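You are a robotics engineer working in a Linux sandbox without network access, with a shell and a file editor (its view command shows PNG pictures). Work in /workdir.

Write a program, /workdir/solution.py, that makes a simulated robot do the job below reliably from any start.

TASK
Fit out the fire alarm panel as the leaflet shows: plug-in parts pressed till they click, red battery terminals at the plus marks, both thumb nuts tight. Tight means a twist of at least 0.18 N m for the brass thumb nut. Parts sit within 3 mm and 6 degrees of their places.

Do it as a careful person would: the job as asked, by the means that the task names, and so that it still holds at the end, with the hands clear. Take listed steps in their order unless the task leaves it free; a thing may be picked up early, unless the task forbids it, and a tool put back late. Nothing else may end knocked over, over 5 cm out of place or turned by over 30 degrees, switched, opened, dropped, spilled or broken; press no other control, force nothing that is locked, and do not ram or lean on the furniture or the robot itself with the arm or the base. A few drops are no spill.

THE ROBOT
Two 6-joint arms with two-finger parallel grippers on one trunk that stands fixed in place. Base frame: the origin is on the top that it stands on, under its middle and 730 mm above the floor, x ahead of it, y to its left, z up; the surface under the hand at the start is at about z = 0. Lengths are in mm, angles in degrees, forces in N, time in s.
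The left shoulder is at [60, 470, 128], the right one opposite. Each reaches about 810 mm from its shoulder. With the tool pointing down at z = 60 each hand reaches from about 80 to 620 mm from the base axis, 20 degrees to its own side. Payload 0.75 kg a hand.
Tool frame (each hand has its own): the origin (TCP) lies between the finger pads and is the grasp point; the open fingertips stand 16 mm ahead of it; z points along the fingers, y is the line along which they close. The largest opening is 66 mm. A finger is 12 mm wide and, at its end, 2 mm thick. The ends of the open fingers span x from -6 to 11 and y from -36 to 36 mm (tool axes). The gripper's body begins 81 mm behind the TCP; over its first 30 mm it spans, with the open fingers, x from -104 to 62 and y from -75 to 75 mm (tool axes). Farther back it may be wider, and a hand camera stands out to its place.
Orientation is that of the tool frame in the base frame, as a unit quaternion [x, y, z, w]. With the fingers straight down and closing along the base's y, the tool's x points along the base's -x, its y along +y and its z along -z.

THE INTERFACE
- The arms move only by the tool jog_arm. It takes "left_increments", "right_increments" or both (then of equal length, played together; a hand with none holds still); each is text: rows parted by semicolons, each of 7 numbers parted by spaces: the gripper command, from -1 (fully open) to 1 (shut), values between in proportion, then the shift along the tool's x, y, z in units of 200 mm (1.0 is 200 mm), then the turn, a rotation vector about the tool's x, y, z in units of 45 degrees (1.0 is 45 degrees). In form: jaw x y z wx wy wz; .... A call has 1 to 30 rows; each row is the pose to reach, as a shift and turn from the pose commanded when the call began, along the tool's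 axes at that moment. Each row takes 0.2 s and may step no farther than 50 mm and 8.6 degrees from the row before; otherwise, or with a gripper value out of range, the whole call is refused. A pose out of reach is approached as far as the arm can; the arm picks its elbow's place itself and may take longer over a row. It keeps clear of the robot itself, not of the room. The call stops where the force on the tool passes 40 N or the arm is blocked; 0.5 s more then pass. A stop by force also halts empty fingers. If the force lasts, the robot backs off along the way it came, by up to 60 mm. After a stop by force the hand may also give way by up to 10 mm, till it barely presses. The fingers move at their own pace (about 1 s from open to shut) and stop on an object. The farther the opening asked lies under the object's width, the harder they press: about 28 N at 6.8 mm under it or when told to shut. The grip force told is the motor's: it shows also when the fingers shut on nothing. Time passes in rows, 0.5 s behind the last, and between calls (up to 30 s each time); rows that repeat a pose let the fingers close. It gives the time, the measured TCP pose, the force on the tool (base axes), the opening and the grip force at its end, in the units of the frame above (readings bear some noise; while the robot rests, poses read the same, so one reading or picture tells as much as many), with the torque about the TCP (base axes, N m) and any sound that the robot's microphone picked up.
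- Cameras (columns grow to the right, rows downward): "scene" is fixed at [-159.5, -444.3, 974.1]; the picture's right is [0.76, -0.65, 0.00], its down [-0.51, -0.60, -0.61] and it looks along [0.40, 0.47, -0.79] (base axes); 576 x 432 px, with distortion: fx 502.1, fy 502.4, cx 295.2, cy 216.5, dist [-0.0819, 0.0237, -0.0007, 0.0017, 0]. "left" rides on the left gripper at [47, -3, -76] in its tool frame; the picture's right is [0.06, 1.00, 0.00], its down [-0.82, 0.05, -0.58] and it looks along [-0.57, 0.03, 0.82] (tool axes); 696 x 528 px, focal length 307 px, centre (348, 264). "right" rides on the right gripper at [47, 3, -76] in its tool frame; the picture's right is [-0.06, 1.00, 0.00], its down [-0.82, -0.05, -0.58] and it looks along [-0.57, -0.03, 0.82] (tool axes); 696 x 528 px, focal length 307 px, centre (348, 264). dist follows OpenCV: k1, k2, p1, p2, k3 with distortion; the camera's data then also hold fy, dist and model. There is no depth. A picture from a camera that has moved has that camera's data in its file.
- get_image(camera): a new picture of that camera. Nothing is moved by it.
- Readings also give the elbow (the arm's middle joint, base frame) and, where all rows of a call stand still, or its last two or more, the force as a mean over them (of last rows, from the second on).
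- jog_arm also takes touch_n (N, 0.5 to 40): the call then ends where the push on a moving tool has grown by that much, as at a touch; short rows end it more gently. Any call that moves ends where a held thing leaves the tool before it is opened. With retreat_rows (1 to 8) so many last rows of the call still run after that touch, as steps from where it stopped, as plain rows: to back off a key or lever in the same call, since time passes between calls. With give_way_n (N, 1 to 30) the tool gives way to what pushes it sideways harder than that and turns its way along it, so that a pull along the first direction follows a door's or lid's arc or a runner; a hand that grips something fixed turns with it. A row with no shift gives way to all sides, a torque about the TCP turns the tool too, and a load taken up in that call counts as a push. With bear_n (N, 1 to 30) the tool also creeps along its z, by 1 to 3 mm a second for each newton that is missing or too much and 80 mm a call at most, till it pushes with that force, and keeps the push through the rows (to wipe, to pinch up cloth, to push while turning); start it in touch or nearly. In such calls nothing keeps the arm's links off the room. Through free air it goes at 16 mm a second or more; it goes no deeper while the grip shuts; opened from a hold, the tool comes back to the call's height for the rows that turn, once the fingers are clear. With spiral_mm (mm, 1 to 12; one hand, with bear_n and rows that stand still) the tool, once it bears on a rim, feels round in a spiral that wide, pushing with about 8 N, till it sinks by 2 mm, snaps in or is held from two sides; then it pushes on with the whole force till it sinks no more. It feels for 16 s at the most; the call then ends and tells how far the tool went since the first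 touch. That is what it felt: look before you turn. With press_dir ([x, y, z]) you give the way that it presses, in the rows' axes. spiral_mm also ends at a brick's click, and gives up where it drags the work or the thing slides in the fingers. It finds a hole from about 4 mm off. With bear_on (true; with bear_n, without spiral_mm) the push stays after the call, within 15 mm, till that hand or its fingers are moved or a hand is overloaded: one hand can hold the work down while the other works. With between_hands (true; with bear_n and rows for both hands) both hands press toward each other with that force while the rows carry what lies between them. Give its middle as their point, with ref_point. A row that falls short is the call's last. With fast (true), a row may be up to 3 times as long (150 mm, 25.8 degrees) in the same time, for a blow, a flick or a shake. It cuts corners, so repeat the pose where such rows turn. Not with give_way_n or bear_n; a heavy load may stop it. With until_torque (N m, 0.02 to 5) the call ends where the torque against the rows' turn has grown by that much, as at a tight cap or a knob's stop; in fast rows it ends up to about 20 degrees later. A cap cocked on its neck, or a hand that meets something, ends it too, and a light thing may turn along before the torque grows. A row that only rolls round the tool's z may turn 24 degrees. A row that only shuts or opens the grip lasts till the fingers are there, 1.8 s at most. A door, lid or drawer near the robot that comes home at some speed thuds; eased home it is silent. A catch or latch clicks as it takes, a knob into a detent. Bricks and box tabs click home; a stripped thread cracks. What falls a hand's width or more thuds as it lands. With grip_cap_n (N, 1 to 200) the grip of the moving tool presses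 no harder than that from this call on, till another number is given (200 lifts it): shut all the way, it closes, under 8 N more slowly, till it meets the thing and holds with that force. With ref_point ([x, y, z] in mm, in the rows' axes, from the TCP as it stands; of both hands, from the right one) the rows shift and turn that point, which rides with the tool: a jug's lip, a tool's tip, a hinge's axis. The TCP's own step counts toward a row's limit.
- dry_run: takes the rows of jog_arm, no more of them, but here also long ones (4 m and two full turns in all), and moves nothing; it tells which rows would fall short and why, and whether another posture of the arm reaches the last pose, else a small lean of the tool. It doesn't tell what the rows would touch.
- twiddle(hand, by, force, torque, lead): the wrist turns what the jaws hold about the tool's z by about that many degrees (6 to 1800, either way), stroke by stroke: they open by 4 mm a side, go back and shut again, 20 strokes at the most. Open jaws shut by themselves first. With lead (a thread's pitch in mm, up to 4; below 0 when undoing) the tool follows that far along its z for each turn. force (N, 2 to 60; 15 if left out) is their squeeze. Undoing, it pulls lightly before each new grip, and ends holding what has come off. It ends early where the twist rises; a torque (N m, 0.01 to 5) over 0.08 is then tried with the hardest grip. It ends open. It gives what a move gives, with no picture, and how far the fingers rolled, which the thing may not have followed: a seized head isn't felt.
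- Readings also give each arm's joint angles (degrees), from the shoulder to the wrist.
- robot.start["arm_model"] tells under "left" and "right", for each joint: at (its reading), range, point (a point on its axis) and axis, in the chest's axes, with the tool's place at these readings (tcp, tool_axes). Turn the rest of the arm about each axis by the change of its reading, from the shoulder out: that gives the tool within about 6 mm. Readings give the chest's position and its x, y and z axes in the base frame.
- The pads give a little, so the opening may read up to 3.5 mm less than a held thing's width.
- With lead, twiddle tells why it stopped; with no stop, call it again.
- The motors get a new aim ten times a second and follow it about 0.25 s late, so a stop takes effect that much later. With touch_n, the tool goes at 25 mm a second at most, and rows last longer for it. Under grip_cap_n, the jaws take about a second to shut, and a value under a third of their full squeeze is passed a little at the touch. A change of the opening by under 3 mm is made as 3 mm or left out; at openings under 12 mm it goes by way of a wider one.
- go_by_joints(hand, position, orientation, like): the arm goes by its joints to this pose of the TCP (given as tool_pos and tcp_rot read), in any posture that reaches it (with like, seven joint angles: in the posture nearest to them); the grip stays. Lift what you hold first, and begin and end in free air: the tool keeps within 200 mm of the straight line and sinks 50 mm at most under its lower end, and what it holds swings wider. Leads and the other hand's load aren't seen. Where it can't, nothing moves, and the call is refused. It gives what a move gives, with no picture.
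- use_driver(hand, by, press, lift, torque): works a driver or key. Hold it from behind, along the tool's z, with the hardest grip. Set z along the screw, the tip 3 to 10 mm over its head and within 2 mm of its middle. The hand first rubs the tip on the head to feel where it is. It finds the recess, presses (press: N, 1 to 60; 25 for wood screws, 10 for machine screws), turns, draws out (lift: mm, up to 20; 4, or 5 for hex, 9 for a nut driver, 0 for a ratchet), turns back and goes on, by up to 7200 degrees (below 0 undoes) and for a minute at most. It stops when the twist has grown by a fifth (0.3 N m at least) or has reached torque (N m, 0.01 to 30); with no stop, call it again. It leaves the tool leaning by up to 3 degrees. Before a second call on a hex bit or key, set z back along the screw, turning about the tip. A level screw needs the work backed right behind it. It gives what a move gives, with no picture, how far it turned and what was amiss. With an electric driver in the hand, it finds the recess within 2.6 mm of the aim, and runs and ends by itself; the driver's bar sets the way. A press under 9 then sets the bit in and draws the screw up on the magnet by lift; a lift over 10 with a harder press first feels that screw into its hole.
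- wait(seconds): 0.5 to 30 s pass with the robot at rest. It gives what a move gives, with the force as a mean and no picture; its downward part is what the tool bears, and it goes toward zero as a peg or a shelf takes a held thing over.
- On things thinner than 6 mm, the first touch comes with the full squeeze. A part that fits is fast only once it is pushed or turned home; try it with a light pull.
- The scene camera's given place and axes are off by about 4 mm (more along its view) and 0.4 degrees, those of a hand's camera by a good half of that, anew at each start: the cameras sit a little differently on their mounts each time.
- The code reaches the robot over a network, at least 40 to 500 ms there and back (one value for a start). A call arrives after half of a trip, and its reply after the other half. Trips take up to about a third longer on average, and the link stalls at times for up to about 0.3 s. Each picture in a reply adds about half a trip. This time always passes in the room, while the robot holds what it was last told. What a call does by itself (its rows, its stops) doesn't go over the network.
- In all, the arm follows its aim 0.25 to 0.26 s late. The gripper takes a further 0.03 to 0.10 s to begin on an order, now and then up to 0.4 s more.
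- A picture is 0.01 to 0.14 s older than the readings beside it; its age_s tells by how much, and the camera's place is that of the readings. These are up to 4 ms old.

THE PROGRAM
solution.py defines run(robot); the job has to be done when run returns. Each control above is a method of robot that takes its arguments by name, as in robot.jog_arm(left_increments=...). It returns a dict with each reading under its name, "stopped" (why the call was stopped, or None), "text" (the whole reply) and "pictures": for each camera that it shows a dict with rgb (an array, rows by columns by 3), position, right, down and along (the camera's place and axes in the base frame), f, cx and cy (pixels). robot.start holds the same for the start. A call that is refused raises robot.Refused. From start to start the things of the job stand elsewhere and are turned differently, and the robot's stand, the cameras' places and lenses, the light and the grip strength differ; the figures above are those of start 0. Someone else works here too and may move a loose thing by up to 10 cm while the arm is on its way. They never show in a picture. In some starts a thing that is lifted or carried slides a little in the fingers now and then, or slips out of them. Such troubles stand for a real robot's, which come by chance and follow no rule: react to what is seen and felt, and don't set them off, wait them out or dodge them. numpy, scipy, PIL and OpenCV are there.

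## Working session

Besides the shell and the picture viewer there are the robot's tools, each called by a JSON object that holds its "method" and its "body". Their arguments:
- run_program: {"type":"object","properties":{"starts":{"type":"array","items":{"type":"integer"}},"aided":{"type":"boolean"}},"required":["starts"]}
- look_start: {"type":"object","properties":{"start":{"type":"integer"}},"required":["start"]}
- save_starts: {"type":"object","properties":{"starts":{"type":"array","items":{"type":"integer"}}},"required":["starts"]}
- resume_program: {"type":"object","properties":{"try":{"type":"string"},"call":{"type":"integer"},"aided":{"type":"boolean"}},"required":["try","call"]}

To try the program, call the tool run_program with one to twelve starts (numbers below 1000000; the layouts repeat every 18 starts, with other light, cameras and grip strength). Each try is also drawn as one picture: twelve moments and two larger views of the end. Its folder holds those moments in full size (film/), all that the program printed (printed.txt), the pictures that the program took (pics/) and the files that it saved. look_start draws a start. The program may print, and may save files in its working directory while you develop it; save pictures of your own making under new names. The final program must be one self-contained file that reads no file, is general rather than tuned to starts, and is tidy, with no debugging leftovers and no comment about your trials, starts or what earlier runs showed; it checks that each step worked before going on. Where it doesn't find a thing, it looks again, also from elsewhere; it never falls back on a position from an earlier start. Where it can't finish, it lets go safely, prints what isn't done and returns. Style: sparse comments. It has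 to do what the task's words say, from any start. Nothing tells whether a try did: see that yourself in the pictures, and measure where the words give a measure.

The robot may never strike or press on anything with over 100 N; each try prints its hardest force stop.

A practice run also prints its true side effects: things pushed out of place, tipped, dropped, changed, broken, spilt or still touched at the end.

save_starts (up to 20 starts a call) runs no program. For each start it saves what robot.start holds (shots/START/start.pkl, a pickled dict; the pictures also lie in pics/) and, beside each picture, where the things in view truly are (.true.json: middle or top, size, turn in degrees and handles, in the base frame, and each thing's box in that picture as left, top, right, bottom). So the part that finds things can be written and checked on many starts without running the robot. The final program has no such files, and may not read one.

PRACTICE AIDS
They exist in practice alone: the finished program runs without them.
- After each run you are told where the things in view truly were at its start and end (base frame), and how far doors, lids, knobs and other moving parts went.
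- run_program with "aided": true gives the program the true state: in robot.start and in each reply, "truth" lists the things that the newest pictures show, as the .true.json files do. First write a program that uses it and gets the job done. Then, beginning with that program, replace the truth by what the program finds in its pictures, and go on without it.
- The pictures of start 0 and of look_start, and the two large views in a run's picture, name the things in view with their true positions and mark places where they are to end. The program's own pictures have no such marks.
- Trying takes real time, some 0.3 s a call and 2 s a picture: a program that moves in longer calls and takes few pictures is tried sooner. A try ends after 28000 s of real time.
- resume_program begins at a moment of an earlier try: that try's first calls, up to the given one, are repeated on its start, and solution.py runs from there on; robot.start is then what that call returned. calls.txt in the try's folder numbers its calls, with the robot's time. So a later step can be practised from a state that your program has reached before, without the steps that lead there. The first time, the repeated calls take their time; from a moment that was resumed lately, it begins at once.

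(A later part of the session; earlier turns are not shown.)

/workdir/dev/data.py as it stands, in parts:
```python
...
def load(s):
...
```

```bash
cd /workdir; cat src/60_setup.py; cat dev/show.py; cat dev/build.sh; for s in 0 1 2 3 4 5 7 8 9 10 11 12; do echo == $s; grep -E "TROUBLE|LOST|GAVE UP|Traceback|Error|stopped|keys" runs/012_start$s/log.txt | cut -c1-250; tail -1 runs/012_start$s/log.txt | cut -c1-200; done
```

```text
# ---------------------------------------------------------------- getting one's bearings

class Bench:
    """The two arms, and what they know of the panel and their own errors."""

    def __init__(self, robot):
        self.robot = robot
        self.arms = self.left, self.right = Arm(robot, 'left'), Arm(robot, 'right')
        self.calibration = Calibration(self.arms)
        self.panel = Model(panel_solids())

    def measure_fingers(self, view):
        def outline(points, steps, sides):
            chosen = (sides.min(1) < 0) & (points[:, 2] > -9)
            return chosen, chosen

        model, tool = Model(finger_solids(view.gap, 1)), view.tool
        free, view.free = view.free, np.ones_like(view.free)
        guess = best_of(model, view, [tool @ shift(z=z) for z in (0, -4, 4)], 20, 4)
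        fit = Fit(model, view, guess, [3, 3, 3, 0.05, 0.05, 0.05], (8, 5, 3, 2, 2), 3, choose=outline)
        view.free = free
        log('fingers', view.arm.side, fit.share, fit.count, (inv(fit.pose) @ view.camera)[:3, 3] - view.arm.stated_mount[:3, 3])  # DBG
        if fit.share > 0.6:
            self.calibration.add_fingers(view.arm, (inv(fit.pose) @ view.camera)[:3, 3])
        return fit.share > 0.6

    def board_in(self, view):
        """The middle and yaw of the green circuit board, and whether all of it shows."""
        rgb = cv2.GaussianBlur(view.image, (0, 0), 1.2) + 4
        green = (rgb @ [-0.5, 1, -0.5] > 0.13 * rgb.mean(2)) & view.free
        green = cv2.morphologyEx(green.astype(np.uint8), cv2.MORPH_CLOSE, np.ones((5, 5), np.uint8))
        outlines = cv2.findContours(green, cv2.RETR_EXTERNAL, cv2.CHAIN_APPROX_NONE)[0]
        outlines = [view.at_height(o[:, 0], BOARD_TOP)[:, :2].astype(np.float32) for o in outlines]
        outlines = [o for o in outlines if 4000 < cv2.contourArea(o) < 50000 and np.abs(o).max() < 900]
        if not outlines:
            return None
        middle, sides, yaw = cv2.minAreaRect(max(outlines, key=cv2.contourArea))
        log('board', middle, sides, yaw)  # DBG
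        return np.array([*middle, BOARD_TOP]), wrap(yaw, 90), 165 < min(sides) and max(sides) < 215

    def find_panel(self):
        arm = self.left
        spots = [np.array([x, y, 0.0]) for x, y in ((390, 90), (390, 220), (300, 0), (250, 200), (430, -20))]
        for _ in range(9):
            if not spots:
                break
            spot = spots.pop(0)
            goals = [arm.viewing(spot, 330, -35, lean, 170) for lean in (-5, 0, 5, 10, 15, 20, 30)]
            arm.follow([arm.aim(next((goal for goal in goals if arm.margin(goal) > 3), goals[-1]))])
            view = arm.look()
            board = self.board_in(view)
            if board is None:
                continue
            middle, yaw, whole = board
            if whole:
                guess = shift(*middle[:2]) @ turn('z', yaw) @ shift(y=-60)
                tries = [guess @ shift(z=z) @ turn('z', a) for z in (0, -12, 12) for a in (0, -2, 2)]
                fit = Fit(self.panel, view, best_of(self.panel, view, tries, 14), [30, 30, 30, 5, 5, 5],
                          (10, 7, 5, 3, 2, 2), 8)
                log('first fit', fit.share, fit.count)  # DBG
                if fit.share > 0.7:
                    self.calibration.start_at(fit.pose[:3, 3], heading(fit.pose[:3, 0]))
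                    view.camera = arm.base @ view.camera
                    fit.pose, fit.information = arm.base @ fit.pose, np.diag(1 / np.r_[[1.0] * 3, [0.3] * 3] ** 2)
                    self.calibration.add_panel(view, fit)
                    return
            if size(middle[:2] - spot[:2]) > 15:
                spots.insert(0, middle)
        raise Trouble('the panel was not found')

    def sight_panel(self, view, model):
        """The panel as the view shows it, or None."""
        spread = self.calibration.spread(view)
        guess, doubt = np.eye(4), np.sqrt(spread.diagonal())[:3].max()
        if doubt > 3.5:
            tries = [shift(z=z) @ turn('z', a) for z in (0, -7, 7) for a in (0, -2, 2, -4, 4)]
            guess = best_of(model, view, tries, 44 if doubt > 9 else 16)
        fit = Fit(model, view, guess, 9 * spread, (10, 7, 5, 3, 2, 2) if doubt > 3.5 else (8, 5, 3, 2, 2), 8)
        log('   panel', view.index, view.arm.side, '%.2f' % fit.share, fit.count, 'doubt %.1f' % doubt, 'tool', offset(inv(fit.pose) @ view.tool, view.tool))  # DBG
        DBG['pics'][view.index]['seen'] = inv(fit.pose) @ view.camera  # DBG
        return fit if fit.share > 0.55 and fit.count > 100 else None

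    def calibrate(self):
        """Returns the views that were taken for it."""
        self.right.follow([self.right.aim(self.right.rest_pose())])
        self.find_panel()
        views = []
        for arm in self.arms:
            side = -arm.sign
            for x, y, z, yaw, lean in ((-20, 110, 190, 0, -15), (-30, 130, 150, -70, -30), (-40, 120, 140, 50, -35),
                                       (-130, 130, 130, -10, 25), (-30, 140, 130, -150, -20)):
                goal = pointing((x, side * y + 10, z), side * yaw, lean)
                while arm.margin(goal) < 2 and abs(goal[1, 3]) < 260:
                    goal = shift(-6, side * 10) @ goal
                arm.follow([arm.aim(goal)])
                views.append(arm.look())
                fit = self.sight_panel(views[-1], self.panel)
                if fit:
                    self.calibration.add_panel(views[-1], fit)
            arm.follow([arm.aim(arm.rest_pose())])
            views.append(arm.look())
            self.measure_fingers(views[-1])
        log('calibration', self.calibration.values)  # DBG
        for view in views:
            view.mount = view.arm.mount()
            view.camera = view.arm.tool(view.q) @ view.mount
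            DBG['pics'][view.index].update(final=view.camera, fmount=view.mount)  # DBG
        return views


# show.py run idx... : pictures with in-hand overlay (magenta fit, cyan guess)
import sys; sys.path.insert(0,'/workdir/dev')
from data import *
import solution as S, cv2
from solution import *
def load_run(r):
    r=(glob.glob(f'/workdir/runs/{r}') or glob.glob(f'/workdir/runs/{r}*'))[0]; D=pickle.load(open(r+'/dbg.pkl','rb'))
    files=sorted((f for f in glob.glob(r+'/pics/*.png') if not os.path.basename(f).startswith('000')),key=lambda f:int(os.path.basename(f).split('_')[0]))
    for p,f in zip(D['pics'],files[len(files)-len(D['pics']):] if len(files)>len(D['pics']) else files): p['file']=f
    return D
def vw(p,key='camera'):
    v=S.View({'rgb':cv2.imread(p['file'])[...,::-1],**p['pic']},p.get(key,p['camera']),p['mount'],p['gap']); v.balance(p['tint']); return v
def dots(im,v,model,T,col,k,o):
    pts=model.marks(v,T,3)[0]
    for q in (v.project(carry(T,pts))-o+.5)*k-.5: cv2.circle(im,tuple(np.round(q).astype(int)),0,col,-1)
if __name__=='__main__':
    a=sys.argv[1:]; full='f' in a; a=[x for x in a if x!='f']
    D=load_run(a[0]); ims=[]
    for i in map(int,a[1:]):
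        p=D['pics'][i]; v=vw(p); (x0,y0,x1,y1),k=((0,0,696,528),.72) if full else ((218,70,478,330),1.45)
        im=cv2.resize(np.clip(255*(np.clip(v.image[y0:y1,x0:x1,::-1],0,255)/255)**0.75,0,255).astype(np.uint8),None,fx=k,fy=k,interpolation=cv2.INTER_CUBIC)
        if 'held' in p:
            m=Model(KINDS[p['held'][0]].solids); dots(im,v,m,v.tool@p['guess'],(255,255,0),k,np.array([x0,y0])); dots(im,v,m,v.tool@p['held'][1],(255,0,255),k,np.array([x0,y0]))
        im=np.ascontiguousarray(im[::-1,::-1]); cv2.putText(im,str(i),(4,16),0,.55,(0,255,255),1); ims.append(im)
    c=min(3 if full else 4,len(ims))
    while len(ims)%c: ims.append(ims[0]*0)
    cv2.imwrite('/tmp/m.png',np.vstack([np.hstack(ims[i:i+c]) for i in range(0,len(ims),c)]))
#!/bin/bash
# build.sh main.py  -> solution.py with debug lines
cat /workdir/src/*.py $1 > /workdir/solution.py; python3 -m py_compile /workdir/solution.py
== 0
114/34 keys ['stopped', 'text', 'taken', 'pictures']
326/134 TROUBLE the hand does not get to the orange fuse
872/422 SEATED relay 60 [ 1.    0.83  0.98 -0.  ] [-0.06  0.21  2.82 -0.09 -0.28 -0.45] SNAP
== 1
116/37 keys ['stopped', 'text', 'taken', 'pictures']
322/149 TROUBLE the terminal plug is not where it was
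343/156 TROUBLE the terminal plug is not where it was
357/161 TROUBLE the terminal plug is not where it was
373/166 TROUBLE the terminal plug is not where it was
392/173 TROUBLE the terminal plug is not where it was
518/240    stopped: stopped in row 3 (left hand): it sank and bears again, or is held from two sides; the commanded pose is now the measured one
518/240 TROUBLE the left arm was stopped in row 3 (left hand): it sank and bears again, or is held from two sides; the commanded pose is now the measured one
536/252 TROUBLE the terminal plug is not where it was
550/257 TROUBLE the terminal plug is not where it was
565/262 TROUBLE the terminal plug is not where it was
571/263 GAVE UP the terminal plug could not be fitted
647/298    stopped: stopped in row 1 (left hand): the held thing left the tool; the commanded pose is now the measured one
647/298 TROUBLE the left arm was stopped in row 1 (left hand): the held thing left the tool; the commanded pose is now the measured one
647/298 LOST brown fuse [-93.48 412.36  48.39] [ 0.2 -0.4 -1.9]
962/486 SEATED orange fuse 75 [ 0.86  0.8   0.99 -0.  ] [-1.05  0.57  1.52  0.57  1.1   0.01] SNAP
== 2
120/40 keys ['stopped', 'text', 'taken', 'pictures']
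898/561 SEATED relay 74 [0 0 0 0] [0. 0. 0. 0. 0. 0.] SNAP
== 3
137/43 keys ['stopped', 'text', 'taken', 'pictures']
340/146 TROUBLE the relay is not where it was
346/149 TROUBLE the relay is not where it was
357/154 TROUBLE the relay is not where it was
682/362 TROUBLE did not go in
798/438    stopped: stopped in row 3 (left hand): it sank and bears again, or is held from two sides; the commanded pose is now the measured one
798/438 TROUBLE the left arm was stopped in row 3 (left hand): it sank and bears again, or is held from two sides; the commanded pose is now the measured one
952/544 TROUBLE did not go in
1074/627 SEATED blue zone module 80 [ 0.81  0.56  0.98 -0.  ] [-0.72 -0.21  0.97 -0.23 -0.1  -0.23] SNAP
== 4
63/29 keys ['stopped', 'text', 'taken', 'pictures']
175/60 TROUBLE the relay is not where it was
186/65 TROUBLE the relay is not where it was
197/70 TROUBLE the relay is not where it was
208/75 TROUBLE the relay is not where it was
647/328    stopped: stopped in row 3 (left hand): it sank and bears again, or is held from two sides; the commanded pose is now the measured one
647/328 TROUBLE the left arm was stopped in row 3 (left hand): it sank and bears again, or is held from two sides; the commanded pose is now the measured one
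958/522 TROUBLE did not go in
1118/629 TROUBLE did not go in
1258/712 SEATED green zone module 90 [0.9  0.77 0.96 0.  ] [-0.96 -0.09  2.95  0.06  0.42  0.26] SNAP
== 5
283/83 keys ['stopped', 'text', 'taken', 'pictures']
972/488 SEATED red zone module 78 [ 0.94  0.81  1.   -0.  ] [-1.08  0.62  3.07  0.03  0.71 -0.38] SNAP
== 7
180/62 keys ['stopped', 'text', 'taken', 'pictures']
960/543    stopped: stopped in row 3 (right hand): it sank and bears again, or is held from two sides; the commanded pose is now the measured one
960/543 TROUBLE the right arm was stopped in row 3 (right hand): it sank and bears again, or is held from two sides; the commanded pose is now the measured one
1097/643 SEATED buzzer 84 [ 0.97  0.94  1.   -0.  ] [ 0.07  0.25 -1.59 -1.23  1.21 -0.28] SNAP
== 8
218/69 keys ['stopped', 'text', 'taken', 'pictures']
233/72 TROUBLE the orange fuse is not where it was
454/218 TROUBLE the terminal plug is not where it was
558/287    stopped: stopped in row 3 (left hand): it sank and bears again, or is held from two sides; the commanded pose is now the measured one
558/287 TROUBLE the left arm was stopped in row 3 (left hand): it sank and bears again, or is held from two sides; the commanded pose is now the measured one
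906/481 TROUBLE the relay is not where it was
918/486 TROUBLE the relay is not where it was
931/491 TROUBLE the relay is not where it was
944/496 TROUBLE the relay is not where it was
956/501 TROUBLE the relay is not where it was
968/506 TROUBLE the relay is not where it was
982/511 TROUBLE the relay is not where it was
996/516 TROUBLE the relay is not where it was
998/517 GAVE UP the relay could not be fitted
998/517 GAVE UP the relay could not be fitted
== 9
134/43 keys ['stopped', 'text', 'taken', 'pictures']
146/46 TROUBLE the fuse cover is not where it was
156/51 TROUBLE the fuse cover is not where it was
167/56 TROUBLE the fuse cover is not where it was
178/61 TROUBLE the fuse cover is not where it was
189/66 TROUBLE the fuse cover is not where it was
202/71 TROUBLE the fuse cover is not where it was
214/76 TROUBLE the fuse cover is not where it was
225/81 TROUBLE the fuse cover is not where it was
236/86 TROUBLE the fuse cover is not where it was
247/91 TROUBLE the fuse cover is not where it was
250/92 GAVE UP the fuse cover could not be fitted
359/163 TROUBLE did not go in
487/244 TROUBLE did not go in
609/322 TROUBLE did not go in
802/439 TROUBLE the thumb nut is not where it was
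897/465 TWIDDLE 0 28s [ 0.84  0.07 -6.91  0.29 -0.93  0.38] [2.36 3.13 0.3 ] 38.9 -8.081822395940073 None ['fingers rolled: 360.0', 'strokes: 4'] ['stopped', 'text', 'fingers rolled', 'strokes', 'pictures']
922/467 TWIDDLE 1 26s [  1.03   0.38 -13.7    0.36  -1.51   7.22] [-1.29 -0.42 -1.2 ] 39.1 -14.844761484196294 the twist at the wrist rose to the torque asked for ['fingers rolled: 161.0', 'strokes: 4', 'stopped: the twist at the wrist rose to the to
978/486 TWIDDLE 0 29s [ 0.34 -0.01 -3.59 -0.15 -0.31  1.41] [ 0.31 -0.7  -0.6 ] 38.6 13.121421730095088 None ['fingers rolled: 360.0', 'strokes: 4'] ['stopped', 'text', 'fingers rolled', 'strokes', 'pictures']
1044/488 TWIDDLE 1 66s [   0.09    0.29  -11.06    0.75    2.15 -135.76] [-0.2  0.1 -0.5] 38.6 150.33396168621462 None ['fingers rolled: 1040.0', 'strokes: 7'] ['stopped', 'text', 'fingers rolled', 'strokes', 'pictures']
1084/490 TWIDDLE 2 40s [-39.86   3.06  -9.42  -0.75  -0.25  -4.06] [-1.08 -1.42 -0.3 ] 66.0 23.91492852678733 the force on the tool changed by as much as was asked; the commanded pose is now the measured one ['stopped: the force on the tool changed b
1088/494 SEATED thumb nut 97 [1. 0. 0. 1.] [ 0.77 -0.05 -0.13 -1.2   0.09  0.67] 
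== 10
160/52 keys ['stopped', 'text', 'taken', 'pictures']
174/54 TROUBLE the fuse cover is not where it was
185/59 TROUBLE the fuse cover is not where it was
196/64 TROUBLE the fuse cover is not where it was
564/267 TWIDDLE 0 36s [  -2.87    0.08  -14.24   -1.06   -0.41 -105.61] [-1.61 -2.99 -1.5 ] 58.7 92.49682769747555 None ['fingers rolled: 360.0', 'strokes: 4'] ['stopped', 'text', 'fingers rolled', 'strokes', 'pictures']
633/269 TWIDDLE 1 70s [ 19.09  -9.06 -17.39   0.44  -0.39 -65.33] [3.3  0.89 1.  ] 65.7 49.907665199995996 None ['fingers rolled: 116.0', 'strokes: 3'] ['stopped', 'text', 'fingers rolled', 'strokes', 'pictures']
640/271 TWIDDLE 2 6s [ 24.46  -9.99 -18.57  -0.38  -0.58 -67.94] [3.31 1.69 2.9 ] 0.0 52.1560443577393 the jaws are shut, and hold nothing ['fingers rolled: 0.0', 'strokes: 0', 'stopped: the jaws are shut, and hold nothing'] ['stopped', 'text', 'fing
669/277 TROUBLE the thumb nut is not where it was
721/293 TWIDDLE 0 29s [-1.26 -1.77 -7.28  0.05  0.46  1.09] [ 1.3  0.1 -0.4] 38.7 7.495713546961125 None ['fingers rolled: 360.0', 'strokes: 4'] ['stopped', 'text', 'fingers rolled', 'strokes', 'pictures']
786/295 TWIDDLE 1 66s [  -0.93    1.27   -9.64    0.37    2.6  -135.77] [-0.5  0.  -0.6] 38.7 144.30833092349474 None ['fingers rolled: 1040.0', 'strokes: 7'] ['stopped', 'text', 'fingers rolled', 'strokes', 'pictures']
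842/297 TWIDDLE 2 55s [ -0.29   2.71 -13.24   0.15  -0.49  30.7 ] [-0.2 -0.1  0.3] 65.9 -21.697386130458096 the twist at the wrist rose to the torque asked for ['fingers rolled: 215.0', 'strokes: 4', 'stopped: the twist at the wrist rose to the torqu
845/301 SEATED thumb nut 67 [ 0.74  0.97  1.   -0.  ] [-0.08  0.49  1.67  0.73 -0.34  2.9 ] 
== 11
142/40 keys ['stopped', 'text', 'taken', 'pictures']
152/42 TROUBLE the fuse cover is not where it was
168/47 TROUBLE the fuse cover is not where it was
251/72 TROUBLE the fuse cover is not where it was
265/77 TROUBLE the fuse cover is not where it was
278/82 TROUBLE the fuse cover is not where it was
334/102 TROUBLE the fuse cover is not where it was
354/109 TROUBLE the fuse cover is not where it was
374/116 TROUBLE the fuse cover is not where it was
392/123 TROUBLE the fuse cover is not where it was
396/124 GAVE UP the fuse cover could not be fitted
721/279 TWIDDLE 0 22s [-12.17   1.39  -0.69  -0.06   0.67  21.  ] [ 0.  -0.3 -0.3] 0.0 -29.70067432289481 the grip shut on nothing ['fingers rolled: 160.0', 'strokes: 2', 'stopped: the grip shut on nothing'] ['stopped', 'text', 'fingers rolled', 'str
781/297 TWIDDLE 0 29s [-0.51 -1.66 -6.14 -0.26 -0.15  1.14] [-0.8 -0.3 -0.8] 39.5 11.493588048144744 None ['fingers rolled: 360.0', 'strokes: 4'] ['stopped', 'text', 'fingers rolled', 'strokes', 'pictures']
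844/299 TWIDDLE 1 63s [  -1.29   -0.31  -11.07   -0.22    4.17 -135.97] [-1.09 -1.71  0.7 ] 66.0 148.71276492592247 None ['fingers rolled: 680.0', 'strokes: 5'] ['stopped', 'text', 'fingers rolled', 'strokes', 'pictures']
953/301 TWIDDLE 2 109s [-31.8  -17.21 -16.08   0.37   2.37 -29.4 ] [0.8 0.  0.8] 0.0 45.60840868561407 the grip shut on nothing ['fingers rolled: 681.0', 'strokes: 6', 'stopped: the grip shut on nothing'] ['stopped', 'text', 'fingers rolled', 'stroke
957/305 SEATED thumb nut 78 [0.85 0.94 0.91 0.  ] [-0.1   0.06  1.4  -0.83  0.54 -1.  ] 
== 12
116/37 keys ['stopped', 'text', 'taken', 'pictures']
133/40 TROUBLE the fuse cover is not where it was
147/45 TROUBLE the fuse cover is not where it was
166/52 TROUBLE the fuse cover is not where it was
184/59 TROUBLE the fuse cover is not where it was
197/64 TROUBLE the fuse cover is not where it was
213/69 TROUBLE the fuse cover is not where it was
233/76 TROUBLE the fuse cover is not where it was
252/83 TROUBLE the fuse cover is not where it was
270/90 TROUBLE the fuse cover is not where it was
292/99 TROUBLE the fuse cover is not where it was
295/100 GAVE UP the fuse cover could not be fitted
480/224 TROUBLE did not go in
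647/314 TWIDDLE 0 29s [-0.15 -1.   -6.86 -0.03  0.48  1.1 ] [ 0.  -0.7  0.4] 38.6 -10.038569632300645 None ['fingers rolled: 360.0', 'strokes: 4'] ['stopped', 'text', 'fingers rolled', 'strokes', 'pictures']
695/316 TWIDDLE 1 48s [  1.35  -0.06 -13.27   0.39  -0.36   3.46] [ 2.79  2.52 -0.4 ] 38.8 -12.269199196767563 the twist at the wrist rose to the torque asked for ['fingers rolled: 540.0', 'strokes: 6', 'stopped: the twist at the wrist rose to the to
747/335 TWIDDLE 0 29s [ 0.33  0.05 -4.18  0.76 -0.15  1.03] [ 2.19  1.91 -0.7 ] 38.8 12.612666533782287 None ['fingers rolled: 360.0', 'strokes: 4'] ['stopped', 'text', 'fingers rolled', 'strokes', 'pictures']
813/337 TWIDDLE 1 65s [   0.58    1.54   -7.06    0.1     5.09 -136.23] [-1.29 -1.31 -0.4 ] 38.8 149.8509043503485 None ['fingers rolled: 1040.0', 'strokes: 7'] ['stopped', 'text', 'fingers rolled', 'strokes', 'pictures']
876/339 TWIDDLE 2 63s [   1.15    0.73  -10.47    0.03    4.93 -133.99] [0.69 1.1  0.1 ] 38.8 147.49946550106475 None ['fingers rolled: 900.0', 'strokes: 6'] ['stopped', 'text', 'fingers rolled', 'strokes', 'pictures']
914/341 TWIDDLE 3 38s [-11.64 -16.1  -11.98  -0.47   0.9  -38.97] [-0.1 -0.4 -0.7] 39.1 54.427914150007496 it turns too hard, or the strokes slip, at about 0.17 N m ['fingers rolled: 123.0', 'strokes: 4', 'stopped: it turns too hard, or the strokes s
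917/345 SEATED thumb nut 82 [0.73 0.93 1.   0.01] [ 0.52  0.22 -0.76 -0.71  1.05  0.33] 
```

```bash
cd /workdir; cat > dev/a12.py <<'E'
import pickle,glob,numpy as np,collections
np.set_printoptions(suppress=True,linewidth=200,precision=2)
R=[]
for f in sorted(glob.glob('/workdir/runs/012_start*/dbg.pkl')):
    D=pickle.load(open(f,'rb'))
    for l in D.get('L',[]): l['s']=f.split('/')[3][9:]; R.append(l)
def grp(k): return 'fuse' if k.endswith('fuse') else 'module' if 'module' in k else k
T=collections.defaultdict(lambda:[0,0])
for l in R:
    e=np.linalg.norm(l['err'])>0
    for key in ((grp(l['kind']),l['mode'],e),('ALLplug' if grp(l['kind']) in('fuse','module','relay','buzzer','terminal plug') else 'x',l['mode'],e)):
        T[key][0]+=l['ok']; T[key][1]+=1
for k in sorted(T): print(k,T[k])
import itertools
for (s,k),g in itertools.groupby(R,key=lambda l:(l['s'],l['kind'])):
    g=list(g); print(s,k,' '.join((l['mode'][0].upper() if l['ok'] else l['mode'][0])+('e' if np.linalg.norm(l['err'])>0 else '')+('%+d%+d'%tuple(l['u']) if l['u'].any() else '') for l in g))
E
python3 dev/a12.py
```

```text
('ALLplug', 'free', np.False_) [np.int64(13), 40]
('ALLplug', 'free', np.True_) [np.int64(15), 40]
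('ALLplug', 'spiral', np.True_) [np.int64(16), 16]
('ALLplug', 'straight', np.False_) [np.int64(21), 40]
('ALLplug', 'straight', np.True_) [np.int64(26), 40]
('ALLplug', 'touch', np.False_) [np.int64(42), 119]
('ALLplug', 'touch', np.True_) [np.int64(24), 59]
('battery', 'straight', np.False_) [np.int64(12), 24]
('battery', 'touch', np.False_) [np.int64(2), 18]
('battery', 'touch', np.True_) [np.int64(8), 31]
('buzzer', 'free', np.False_) [np.int64(2), 5]
('buzzer', 'free', np.True_) [np.int64(2), 5]
('buzzer', 'spiral', np.True_) [np.int64(2), 2]
('buzzer', 'straight', np.False_) [np.int64(1), 5]
('buzzer', 'straight', np.True_) [np.int64(4), 5]
('buzzer', 'touch', np.False_) [np.int64(8), 12]
('buzzer', 'touch', np.True_) [np.int64(5), 7]
('clamp bar', 'straight', np.False_) [np.int64(2), 4]
('clamp bar', 'straight', np.True_) [np.int64(2), 2]
('fuse', 'free', np.False_) [np.int64(3), 9]
('fuse', 'free', np.True_) [np.int64(5), 9]
('fuse', 'spiral', np.True_) [np.int64(3), 3]
('fuse', 'straight', np.False_) [np.int64(6), 9]
('fuse', 'straight', np.True_) [np.int64(7), 9]
('fuse', 'touch', np.False_) [np.int64(12), 25]
('fuse', 'touch', np.True_) [np.int64(7), 15]
('fuse cover', 'straight', np.False_) [np.int64(1), 2]
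('fuse cover', 'touch', np.False_) [np.int64(0), 1]
('fuse cover', 'touch', np.True_) [np.int64(1), 1]
('module', 'free', np.False_) [np.int64(5), 15]
('module', 'free', np.True_) [np.int64(3), 15]
('module', 'spiral', np.True_) [np.int64(6), 6]
('module', 'straight', np.False_) [np.int64(7), 15]
('module', 'straight', np.True_) [np.int64(7), 15]
('module', 'touch', np.False_) [np.int64(12), 52]
('module', 'touch', np.True_) [np.int64(7), 22]
('relay', 'free', np.False_) [np.int64(0), 5]
('relay', 'free', np.True_) [np.int64(2), 5]
('relay', 'spiral', np.True_) [np.int64(3), 3]
('relay', 'straight', np.False_) [np.int64(5), 5]
('relay', 'straight', np.True_) [np.int64(3), 5]
('relay', 'touch', np.False_) [np.int64(5), 14]
('relay', 'touch', np.True_) [np.int64(3), 7]
('terminal plug', 'free', np.False_) [np.int64(3), 6]
('terminal plug', 'free', np.True_) [np.int64(3), 6]
('terminal plug', 'spiral', np.True_) [np.int64(2), 2]
('terminal plug', 'straight', np.False_) [np.int64(2), 6]
('terminal plug', 'straight', np.True_) [np.int64(5), 6]
('terminal plug', 'touch', np.False_) [np.int64(5), 16]
('terminal plug', 'touch', np.True_) [np.int64(2), 8]
('thumb nut', 'straight', np.False_) [np.int64(0), 8]
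('x', 'straight', np.False_) [np.int64(15), 38]
('x', 'straight', np.True_) [np.int64(2), 2]
('x', 'touch', np.False_) [np.int64(2), 19]
('x', 'touch', np.True_) [np.int64(9), 32]
0 brown fuse s T-1+1 F-1+1 Te-1-1 Se T+1+1 Fe+1+1 Se
0 orange fuse S T-1+1 F+1-1 Te-1-1 Se t+1+1 Fe-1+1 Se
0 terminal plug S T-1-1 F+1+1 te+1+1 se t+1-1 fe-1-1 te-1+1 t-1+1 t+1+1 T+1-1
0 relay S t+1+1 f-1+1 Te-1-1 se t+1+1 fe+1+1 Se
1 terminal plug s T+1-1 F+1-1 Te+1+1 Se t-1+1 Fe-1+1 te-1+1 T+1-1 s t+1-1 F+1+1 Te-1+1 Se t+1-1 fe+1-1
1 brown fuse s t-1-1 f-1-1 Te+1+1 se t-1-1 Fe-1-1 Te-1+1
1 orange fuse s T-1+1 f+1+1 te-1-1 se t-1+1 Fe-1-1 te-1-1 T+1-1
10 fuse cover S t+1-1 s Te-1-1
10 battery s T-1-1 S Te-1+1 s t-1-1 S te+1+1 te-1-1 t+1-1 Te+1+1
10 clamp bar S
10 thumb nut s s
11 battery S t-1-1 s te+1+1 te-1+1 t-1+1 Te-1+1 S t+1+1 s te+1+1 Te+1+1
11 clamp bar s Se
11 thumb nut s s
12 battery S t-1+1 S te+1+1 Te-1-1 S t+1-1 s te-1-1 te-1-1 t+1-1 te+1+1 te-1+1 s t+1-1 s te-1-1 Te+1-1
12 clamp bar S
12 thumb nut s s
2 brown fuse S T-1+1 f-1+1 Te-1+1 Se T-1+1 fe-1+1 te-1+1 T+1+1
2 orange fuse S t-1-1 f+1-1 te+1-1 Se t+1+1 Fe-1+1 te-1-1 t-1-1 T+1+1
2 purple fuse S t+1+1 f+1+1 Te-1+1 Se T-1-1 fe-1+1 Te-1-1
2 buzzer S T+1+1 F+1+1 Te+1-1 Se T+1+1 fe+1-1 Te-1+1
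2 relay S t+1-1 f+1+1 te+1-1 Se T-1-1 fe+1-1 te-1-1 t+1+1 t+1+1 t+1-1 T-1-1
3 buzzer s t-1+1 F+1+1 Te-1-1 Se t+1+1 fe-1-1 Se
3 relay S T-1+1 f+1+1 te+1+1 Se T+1-1 fe+1+1 Te-1-1
3 blue zone module S t-1+1 F-1-1 Te-1+1 Se t+1+1 fe+1+1 te-1+1 t+1+1 t-1+1 t+1+1 t-1-1 S t+1+1 F+1-1 te+1+1 se t+1-1 fe-1-1 s t-1+1 F+1+1 Te-1-1 se T-1-1 Fe+1-1 te+1+1 t+1+1 t+1+1 t-1+1 t+1+1 s T+1-1 f-1-1 Te+1+1 se t-1+1 fe-1+1 Te-1-1
4 relay S t-1-1 f-1-1 Te+1-1 Se t-1+1 Fe-1-1 Se S t-1-1 f+1-1 te+1-1 se T-1+1 Fe+1+1 Se
4 blue zone module S T+1+1 f-1+1 te-1-1 se T-1-1 fe+1-1 S t+1+1 f-1+1 Te+1+1 Se T-1+1 Fe+1+1 Se
4 green zone module s t+1+1 f+1-1 te-1+1 Se t+1-1 Fe+1+1 te-1+1 t-1+1 t+1-1 t-1+1 t-1-1 s t-1-1 F-1-1 Te-1-1 se t-1+1 fe+1+1 te+1-1 t-1+1 t+1+1 t+1-1 t-1-1 s t+1+1 f-1-1 te+1+1 se t+1-1 fe-1-1 Se
5 blue zone module s T-1-1 f+1+1 te-1+1 se t-1-1 fe-1+1 Se
5 green zone module S t-1+1 F+1+1 te+1+1 Se t-1+1 fe-1-1 Se
5 yellow zone module S t+1+1 f-1+1 te-1-1 Se T+1+1 fe+1+1 Se
5 red zone module s T+1-1 f+1-1 Te+1+1 Se T+1+1 fe+1+1 te-1+1 t-1+1 T+1+1
7 yellow zone module S t-1+1 f-1-1 te+1-1 se t+1-1 fe+1-1 Se
7 red zone module s T-1+1 f-1+1 te+1-1 Se t+1+1 fe-1+1 te+1+1 t-1-1 t+1-1 t+1+1 T-1+1
7 terminal plug s t-1+1 f-1-1 te-1-1 Se t+1+1 Fe-1-1 Se
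7 purple fuse S t+1-1 f+1-1 te+1+1 Se t-1+1 fe-1-1 Se
7 buzzer s T-1-1 f+1+1 Te+1-1 Se T+1-1 fe+1+1 s T+1+1 f+1+1 Te+1+1 Se t+1-1 Fe+1+1 te+1-1 t-1-1 T+1-1
8 orange fuse S T-1+1 F-1+1 te-1-1 Se t-1+1 fe-1-1 te+1+1 t-1+1 t-1+1 T-1-1
8 terminal plug S t-1-1 f+1-1 te-1+1 Se T-1-1 Fe+1+1 s t+1+1 f+1+1 te+1+1 Se t-1+1 fe+1+1 Se
8 buzzer s T-1-1 f+1+1 te-1-1 se T+1+1 Fe-1-1 Se
9 battery S t-1-1 s te+1-1 te-1-1 t-1-1 te+1+1 te-1+1 S T-1-1 S te-1+1 te-1+1 t-1-1 te+1+1 te+1-1 s t-1-1 s te-1-1 te+1-1 t-1-1 te-1+1 te-1-1 S t+1+1 S Te-1+1 s t+1-1 s Te-1-1
9 clamp bar s Se
9 thumb nut s s
```

```bash
cd /workdir; for s in 0 1 2 3 4 5 7 8; do echo == $s; grep -E "LEVEL|PRESS|RELAX|SEATED" runs/012_start$s/log.txt | awk '{ if ($2=="LEVEL") printf "\n"; if ($2=="SEATED"|| $2=="RELAX" || /SNAP/) print; else if ($2=="PRESS") last=$0 }' | sed 's/  */ /g' | grep -v '^$' | cut -c1-140; done
```

```text
== 0
275/112 PRESS brown fuse 20 [ 0.48 0.29 -6.22 0.08 -0.11 -0.08] [ 3. -2.8 16.4] SNAP
276/113 RELAX [ 0.57 0.55 -6.14 0.17 -0.14 -0.16] [ 2. -1.6 -2.6]
279/116 SEATED brown fuse 22 [ 0.88 0.9 1. -0. ] [-0.49 -0.32 1. 0.43 0.29 1.51] SNAP
492/218 PRESS orange fuse 20 [ 0.31 -0.17 -6.64 0.21 0.06 0.27] [ 2.4 -0.5 19.9] SNAP
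493/219 RELAX [ 0.55 -0.12 -6.41 0.23 0. 0.36] [0.8 1.6 0.3]
496/222 SEATED orange fuse 36 [ 0.9 0.85 1. -0. ] [-1.23 0.46 1.97 1.08 1.42 0.75] SNAP
699/334 PRESS terminal plug 24 [ 0.09 -0.98 -4.7 -0.11 -0.02 -0.05] [ 0.5 -0.7 21.2] SNAP
700/335 RELAX [ 0.01 -0.65 -4.65 -0.12 -0.03 0.05] [-2.5 1. -1.1]
704/338 SEATED terminal plug 50 [ 0.91 0.87 1. -0. ] [-0.29 0.25 1.73 -0.87 0.47 0.33] SNAP
868/418 PRESS relay 16 [ 0.24 0.09 -4.9 -0.28 -0.21 0.32] [-8.8 4.8 24.3] SNAP
869/419 RELAX [ 0.32 0.16 -4.9 -0.27 -0.22 0.33] [-9.2 4.2 7.3]
872/422 SEATED relay 60 [ 1. 0.83 0.98 -0. ] [-0.06 0.21 2.82 -0.09 -0.28 -0.45] SNAP
== 1
279/129 PRESS terminal plug 16 [-0.07 1.15 -3.8 -0.08 0.27 -0.18] [-0.4 0.2 14.2] SNAP
280/130 RELAX [-0.2 1.2 -3.9 -0.02 0.21 -0.19] [ 2.32 -2.38 4.8 ]
283/133 SEATED terminal plug 25 [ 0.85 0.86 0.98 -0. ] [-0.48 0.38 1.61 -0.47 0.53 0.21] SNAP
804/386 PRESS brown fuse 28 [-1.75 -1.87 -8.26 -0.07 0.01 0.04] [ 3.54 -4.47 18.1 ] SNAP
806/387 RELAX [-1.7 -1.48 -8.6 -0.11 0.05 -0.01] [ 2.33 -3.68 -10.4 ]
808/390 SEATED brown fuse 64 [ 0.91 0.86 0.98 -0. ] [-1.18 -0.7 2.48 -2.77 1.11 0.49] SNAP
958/482 PRESS orange fuse 16 [-1.72 0.2 -3.51 -0.26 0. 0.1 ] [ 0.61 -0.89 16.2 ] SNAP
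959/483 RELAX [-1.86 -0.07 -3.86 -0.2 0.01 0.06] [ 0.51 -0.9 0.9 ]
962/486 SEATED orange fuse 75 [ 0.86 0.8 0.99 -0. ] [-1.05 0.57 1.52 0.57 1.1 0.01] SNAP
== 2
262/130 PRESS brown fuse 20 [ 0.12 0.4 -6.85 0.05 -0.01 -0.12] [ 1.11 -3.5 16.4 ] SNAP
264/131 RELAX [-0.03 0.29 -6.85 0.08 -0.05 -0.16] [ 0.3 -1.9 -2.8]
266/134 SEATED brown fuse 27 [ 0.79 0.87 0.97 -0. ] [-1.9 -0.84 5.35 -2.53 0.65 -0.38] SNAP
413/237 PRESS orange fuse 20 [-0.74 -0.36 -2.41 0.15 0.17 -0.1 ] [-0.1 -1.3 20.1] SNAP
414/238 RELAX [-0.68 -0.26 -2.41 0.15 0.18 -0.16] [-2. 2.3 0.2]
416/241 SEATED orange fuse 39 [ 0.84 0.83 0.99 -0. ] [-1.11 0.52 1.54 0.24 1.34 -0.7 ] SNAP
538/323 PRESS purple fuse 20 [-0.7 0.29 -5.28 -0.01 0.19 -0.31] [ 1.4 -2.5 15.7] SNAP
539/324 RELAX [-0.62 0.2 -5.11 0.01 0.22 -0.36] [-0.7 -0.2 -8. ]
541/327 SEATED purple fuse 48 [ 0.92 0.8 0.99 -0. ] [-1.12 0.49 1.59 0.59 1.4 -0.25] SNAP
703/423 PRESS buzzer 20 [ 0.39 -0.05 -6.34 -0.55 -0.04 -0.04] [ 6.61 -7.39 13.7 ] SNAP
704/424 RELAX [ 0.2 0.24 -6.11 -0.45 0.02 -0.22] [ 1.8 -2.9 -9.7]
706/427 SEATED buzzer 60 [ 0.98 0.94 0.99 -0. ] [ 0.04 -0.32 -1.06 1.64 0.08 -1.54] SNAP
894/557 PRESS relay 24 [ 0.39 0.49 -5.27 -0.04 -0.1 0.13] [-1.1 1.5 19.9] SNAP
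895/558 RELAX [ 0.2 0.46 -5.3 0.05 -0.03 0.13] [ 2.31 -4.2 -0.1 ]
898/561 SEATED relay 74 [0 0 0 0] [0. 0. 0. 0. 0. 0.] SNAP
== 3
299/126 PRESS buzzer 16 [ 0.07 -0.73 -6.74 -0.16 -0.01 -0.64] [ 6.26 6.64 14.7 ] SNAP
300/127 RELAX [ 0.23 -0.31 -6.76 -0.07 -0.2 -0.56] [ 1.1 0.81 -2.2 ]
302/130 SEATED buzzer 25 [ 0.97 0.94 1. -0. ] [ 0.07 0.29 -1.56 -1.18 0.95 -1.55] SNAP
465/228 PRESS relay 20 [ 0.72 0.74 -5.03 -0.07 0.32 0.2 ] [-0.5 -0.2 15.8] SNAP
466/229 RELAX [ 0.51 0.45 -5.03 -0.21 0.19 0.18] [-0.62 2.5 -4.5 ]
468/232 SEATED relay 41 [0 0 0 0] [0. 0. 0. 0. 0. 0.] SNAP
1071/623 PRESS blue zone module 20 [-0.12 -0.47 -5.43 -0.26 -0.16 0.15] [ 0.5 -0.4 16.9] SNAP
1072/624 RELAX [-0.1 -0.25 -5.19 -0.23 -0.14 0.16] [ 2.41 -1.59 1.5 ]
1074/627 SEATED blue zone module 80 [ 0.81 0.56 0.98 -0. ] [-0.72 -0.21 0.97 -0.23 -0.1 -0.23] SNAP
== 4
328/148 PRESS relay 20 [-0.84 0.33 -4.44 0.22 -0.26 -0.09] [11.68 6.64 21.3 ] SNAP
329/149 RELAX [-0.7 0.35 -4.23 0.16 -0.18 -0.11] [9.49 3.43 1.2 ]
332/152 SEATED relay 32 [0 0 0 0] [0. 0. 0. 0. 0. 0.] SNAP
503/245 PRESS relay 20 [ 1.29 0.71 -4.89 0.32 -0.28 0.34] [-0.48 -6.6 24.2 ] SNAP
504/246 RELAX [ 1.34 0.48 -4.8 0.32 -0.28 0.34] [-2.99 -3.51 3.2 ]
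507/249 SEATED relay 44 [0 0 0 0] [0. 0. 0. 0. 0. 0.] SNAP
775/405 PRESS blue zone module 16 [ 0.37 -0.43 -5.87 0.08 0.12 -0.05] [-11.24 9.96 22.2 ] SNAP
776/406 RELAX [ 0.58 -0.24 -5.6 0.17 0.07 -0.04] [-7.82 5.07 12.4 ]
779/409 SEATED blue zone module 62 [0.88 0.71 0.91 0. ] [-1.35 -0.03 3.5 0.39 -0.58 -0.34] SNAP
1254/708 PRESS green zone module 20 [-0.63 -0.11 -6.34 -0.1 -0.03 0.49] [-0.89 -1.6 17.2 ] SNAP
1256/709 RELAX [-0.39 0.02 -6.08 0.06 0.04 0.59] [-0.09 -1.8 1.5 ]
1258/712 SEATED green zone module 90 [0.9 0.77 0.96 0. ] [-0.96 -0.09 2.95 0.06 0.42 0.26] SNAP
== 5
456/178 PRESS blue zone module 16 [ 0.53 0.6 -5.68 -0.11 -0.28 -0.06] [ 4.62 -6.89 21.1 ] SNAP
458/179 RELAX [ 0.25 0.45 -5.85 0.38 0.12 0. ] [-4.81 4.38 3.6 ]
460/182 SEATED blue zone module 44 [ 0.78 0.6 0.87 -0. ] [-0.87 0.06 2.42 -0.2 0.71 -0.72] SNAP
615/269 PRESS green zone module 20 [ 0.05 -0.03 -4.88 -0. -0.06 -1. ] [ 2.7 -1.09 18.2 ] SNAP
616/270 RELAX [-0.01 -0.08 -4.71 -0.18 -0.28 -0.97] [-4.11 4.19 0.1 ]
618/273 SEATED green zone module 55 [ 0.84 0.76 1. -0. ] [-1.24 -0.57 3.29 -0.73 0.75 -1.37] SNAP
785/371 PRESS yellow zone module 16 [ 0.16 0.14 -4.87 -0.19 0.03 -0.8 ] [ 3.41 -4.29 17.1 ] SNAP
786/372 RELAX [ 0.04 0.21 -4.95 -0.22 0.11 -0.78] [ 1.61 -2.69 2.8 ]
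789/375 SEATED yellow zone module 67 [ 0.99 0.87 1. -0. ] [-0.78 -0.15 1.78 -0.41 0.36 -1.03] SNAP
968/484 PRESS red zone module 20 [ 0.43 -0.02 -5.46 0.34 0.24 -0.02] [ 4.31 -2.29 20.9 ] SNAP
969/485 RELAX [ 0.49 0.05 -5.47 0.37 0.21 -0. ] [ 2.2 -0.99 3.9 ]
972/488 SEATED red zone module 78 [ 0.94 0.81 1. -0. ] [-1.08 0.62 3.07 0.03 0.71 -0.38] SNAP
== 7
349/163 PRESS yellow zone module 16 [-0.15 0.42 -5.89 -0.12 -0.13 0.16] [-4.01 -1.28 19.5 ] SNAP
350/164 RELAX [-0.21 0.63 -5.58 -0.08 -0.14 0.16] [-6.09 1.23 3.2 ]
352/167 SEATED yellow zone module 36 [ 0.9 0.87 0.88 -0. ] [-0.68 0.32 2.86 -0.04 0.55 -0.15] SNAP
516/286 PRESS red zone module 24 [-0.63 0.14 -6.24 -0.12 -0.2 0.19] [ 2.58 -3.01 17.7 ] SNAP
517/287 RELAX [-0.41 0.29 -5.66 -0. -0.21 0.22] [ 0.4 -0.5 -3.2]
519/290 SEATED red zone module 48 [ 0.92 0.79 1. -0. ] [-1.82 -0.21 2.87 -0.3 1.27 -0.5 ] SNAP
627/359 PRESS terminal plug 12 [-0.11 -0.81 -4.37 -0.26 -0.16 -1.17] [ 1.1 -0.21 13.1 ] SNAP
628/360 RELAX [-0.03 -0.94 -3.96 -0.13 -0.11 -1.27] [-0.11 -1.4 2.3 ]
630/363 SEATED terminal plug 55 [ 0.76 0.87 1. -0. ] [-0.33 -0.05 1.89 0.25 -0.91 -1. ] SNAP
787/460 PRESS purple fuse 16 [ 1.47 0.15 -7.31 -0. -0.14 -0.49] [ 0.4 0.8 19.1] SNAP
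788/461 RELAX [ 1.51 0.31 -6.94 -0.02 -0.16 -0.49] [0.01 1.5 2.2 ]
790/464 SEATED purple fuse 68 [ 0.87 0.79 1. -0. ] [-1.23 -0.66 1.93 -0.22 1.14 0.77] SNAP
1094/639 PRESS buzzer 20 [-0.21 0.14 -6.35 0.26 0. -0.18] [ 3.42 2.68 16.8 ] SNAP
1094/640 RELAX [-0.1 0.15 -6.1 0.24 -0.06 -0.23] [ 0.6 0.1 -3.7]
1097/643 SEATED buzzer 84 [ 0.97 0.94 1. -0. ] [ 0.07 0.25 -1.59 -1.23 1.21 -0.28] SNAP
== 8
397/185 PRESS orange fuse 24 [-0.07 -0.15 -6.19 0.12 0.11 -0.09] [ 4.66 -6.56 16.9 ] SNAP
398/186 RELAX [-0.09 0.03 -6.16 0.19 0.08 -0.17] [ 0.22 -1.8 -4.9 ]
400/189 SEATED orange fuse 42 [ 0.82 0.82 1. -0. ] [-3.53 -0.46 5.39 -1.4 4.43 -0.59] SNAP
671/360 LEVEL [ 0.25 0.57 -4.12 0.01 0.19 -0.52] [-1.41 0.59 16. ] SNAP
672/361 RELAX [ 0.22 0.19 -4.2 -0.09 0.16 -0.55] [-1.01 0.99 2. ]
674/364 SEATED terminal plug 63 [ 0.93 0.87 1. -0. ] [-0.37 0.76 3.06 -0.64 0.62 -0.23] SNAP
836/448 PRESS buzzer 20 [ 0.17 -0.26 -6.68 -0.26 0.06 -0.47] [ 5.59 1.15 16.3 ] SNAP
838/449 RELAX [ 0.1 -0.11 -6.61 -0.15 0.25 -0.5 ] [ 5.61 -1.25 -0.5 ]
840/452 SEATED buzzer 72 [ 0.16 0.81 0.98 -0. ] [-8.87 -4.49 -7.49 -7.56 -0.89 -0.47] SNAP
```

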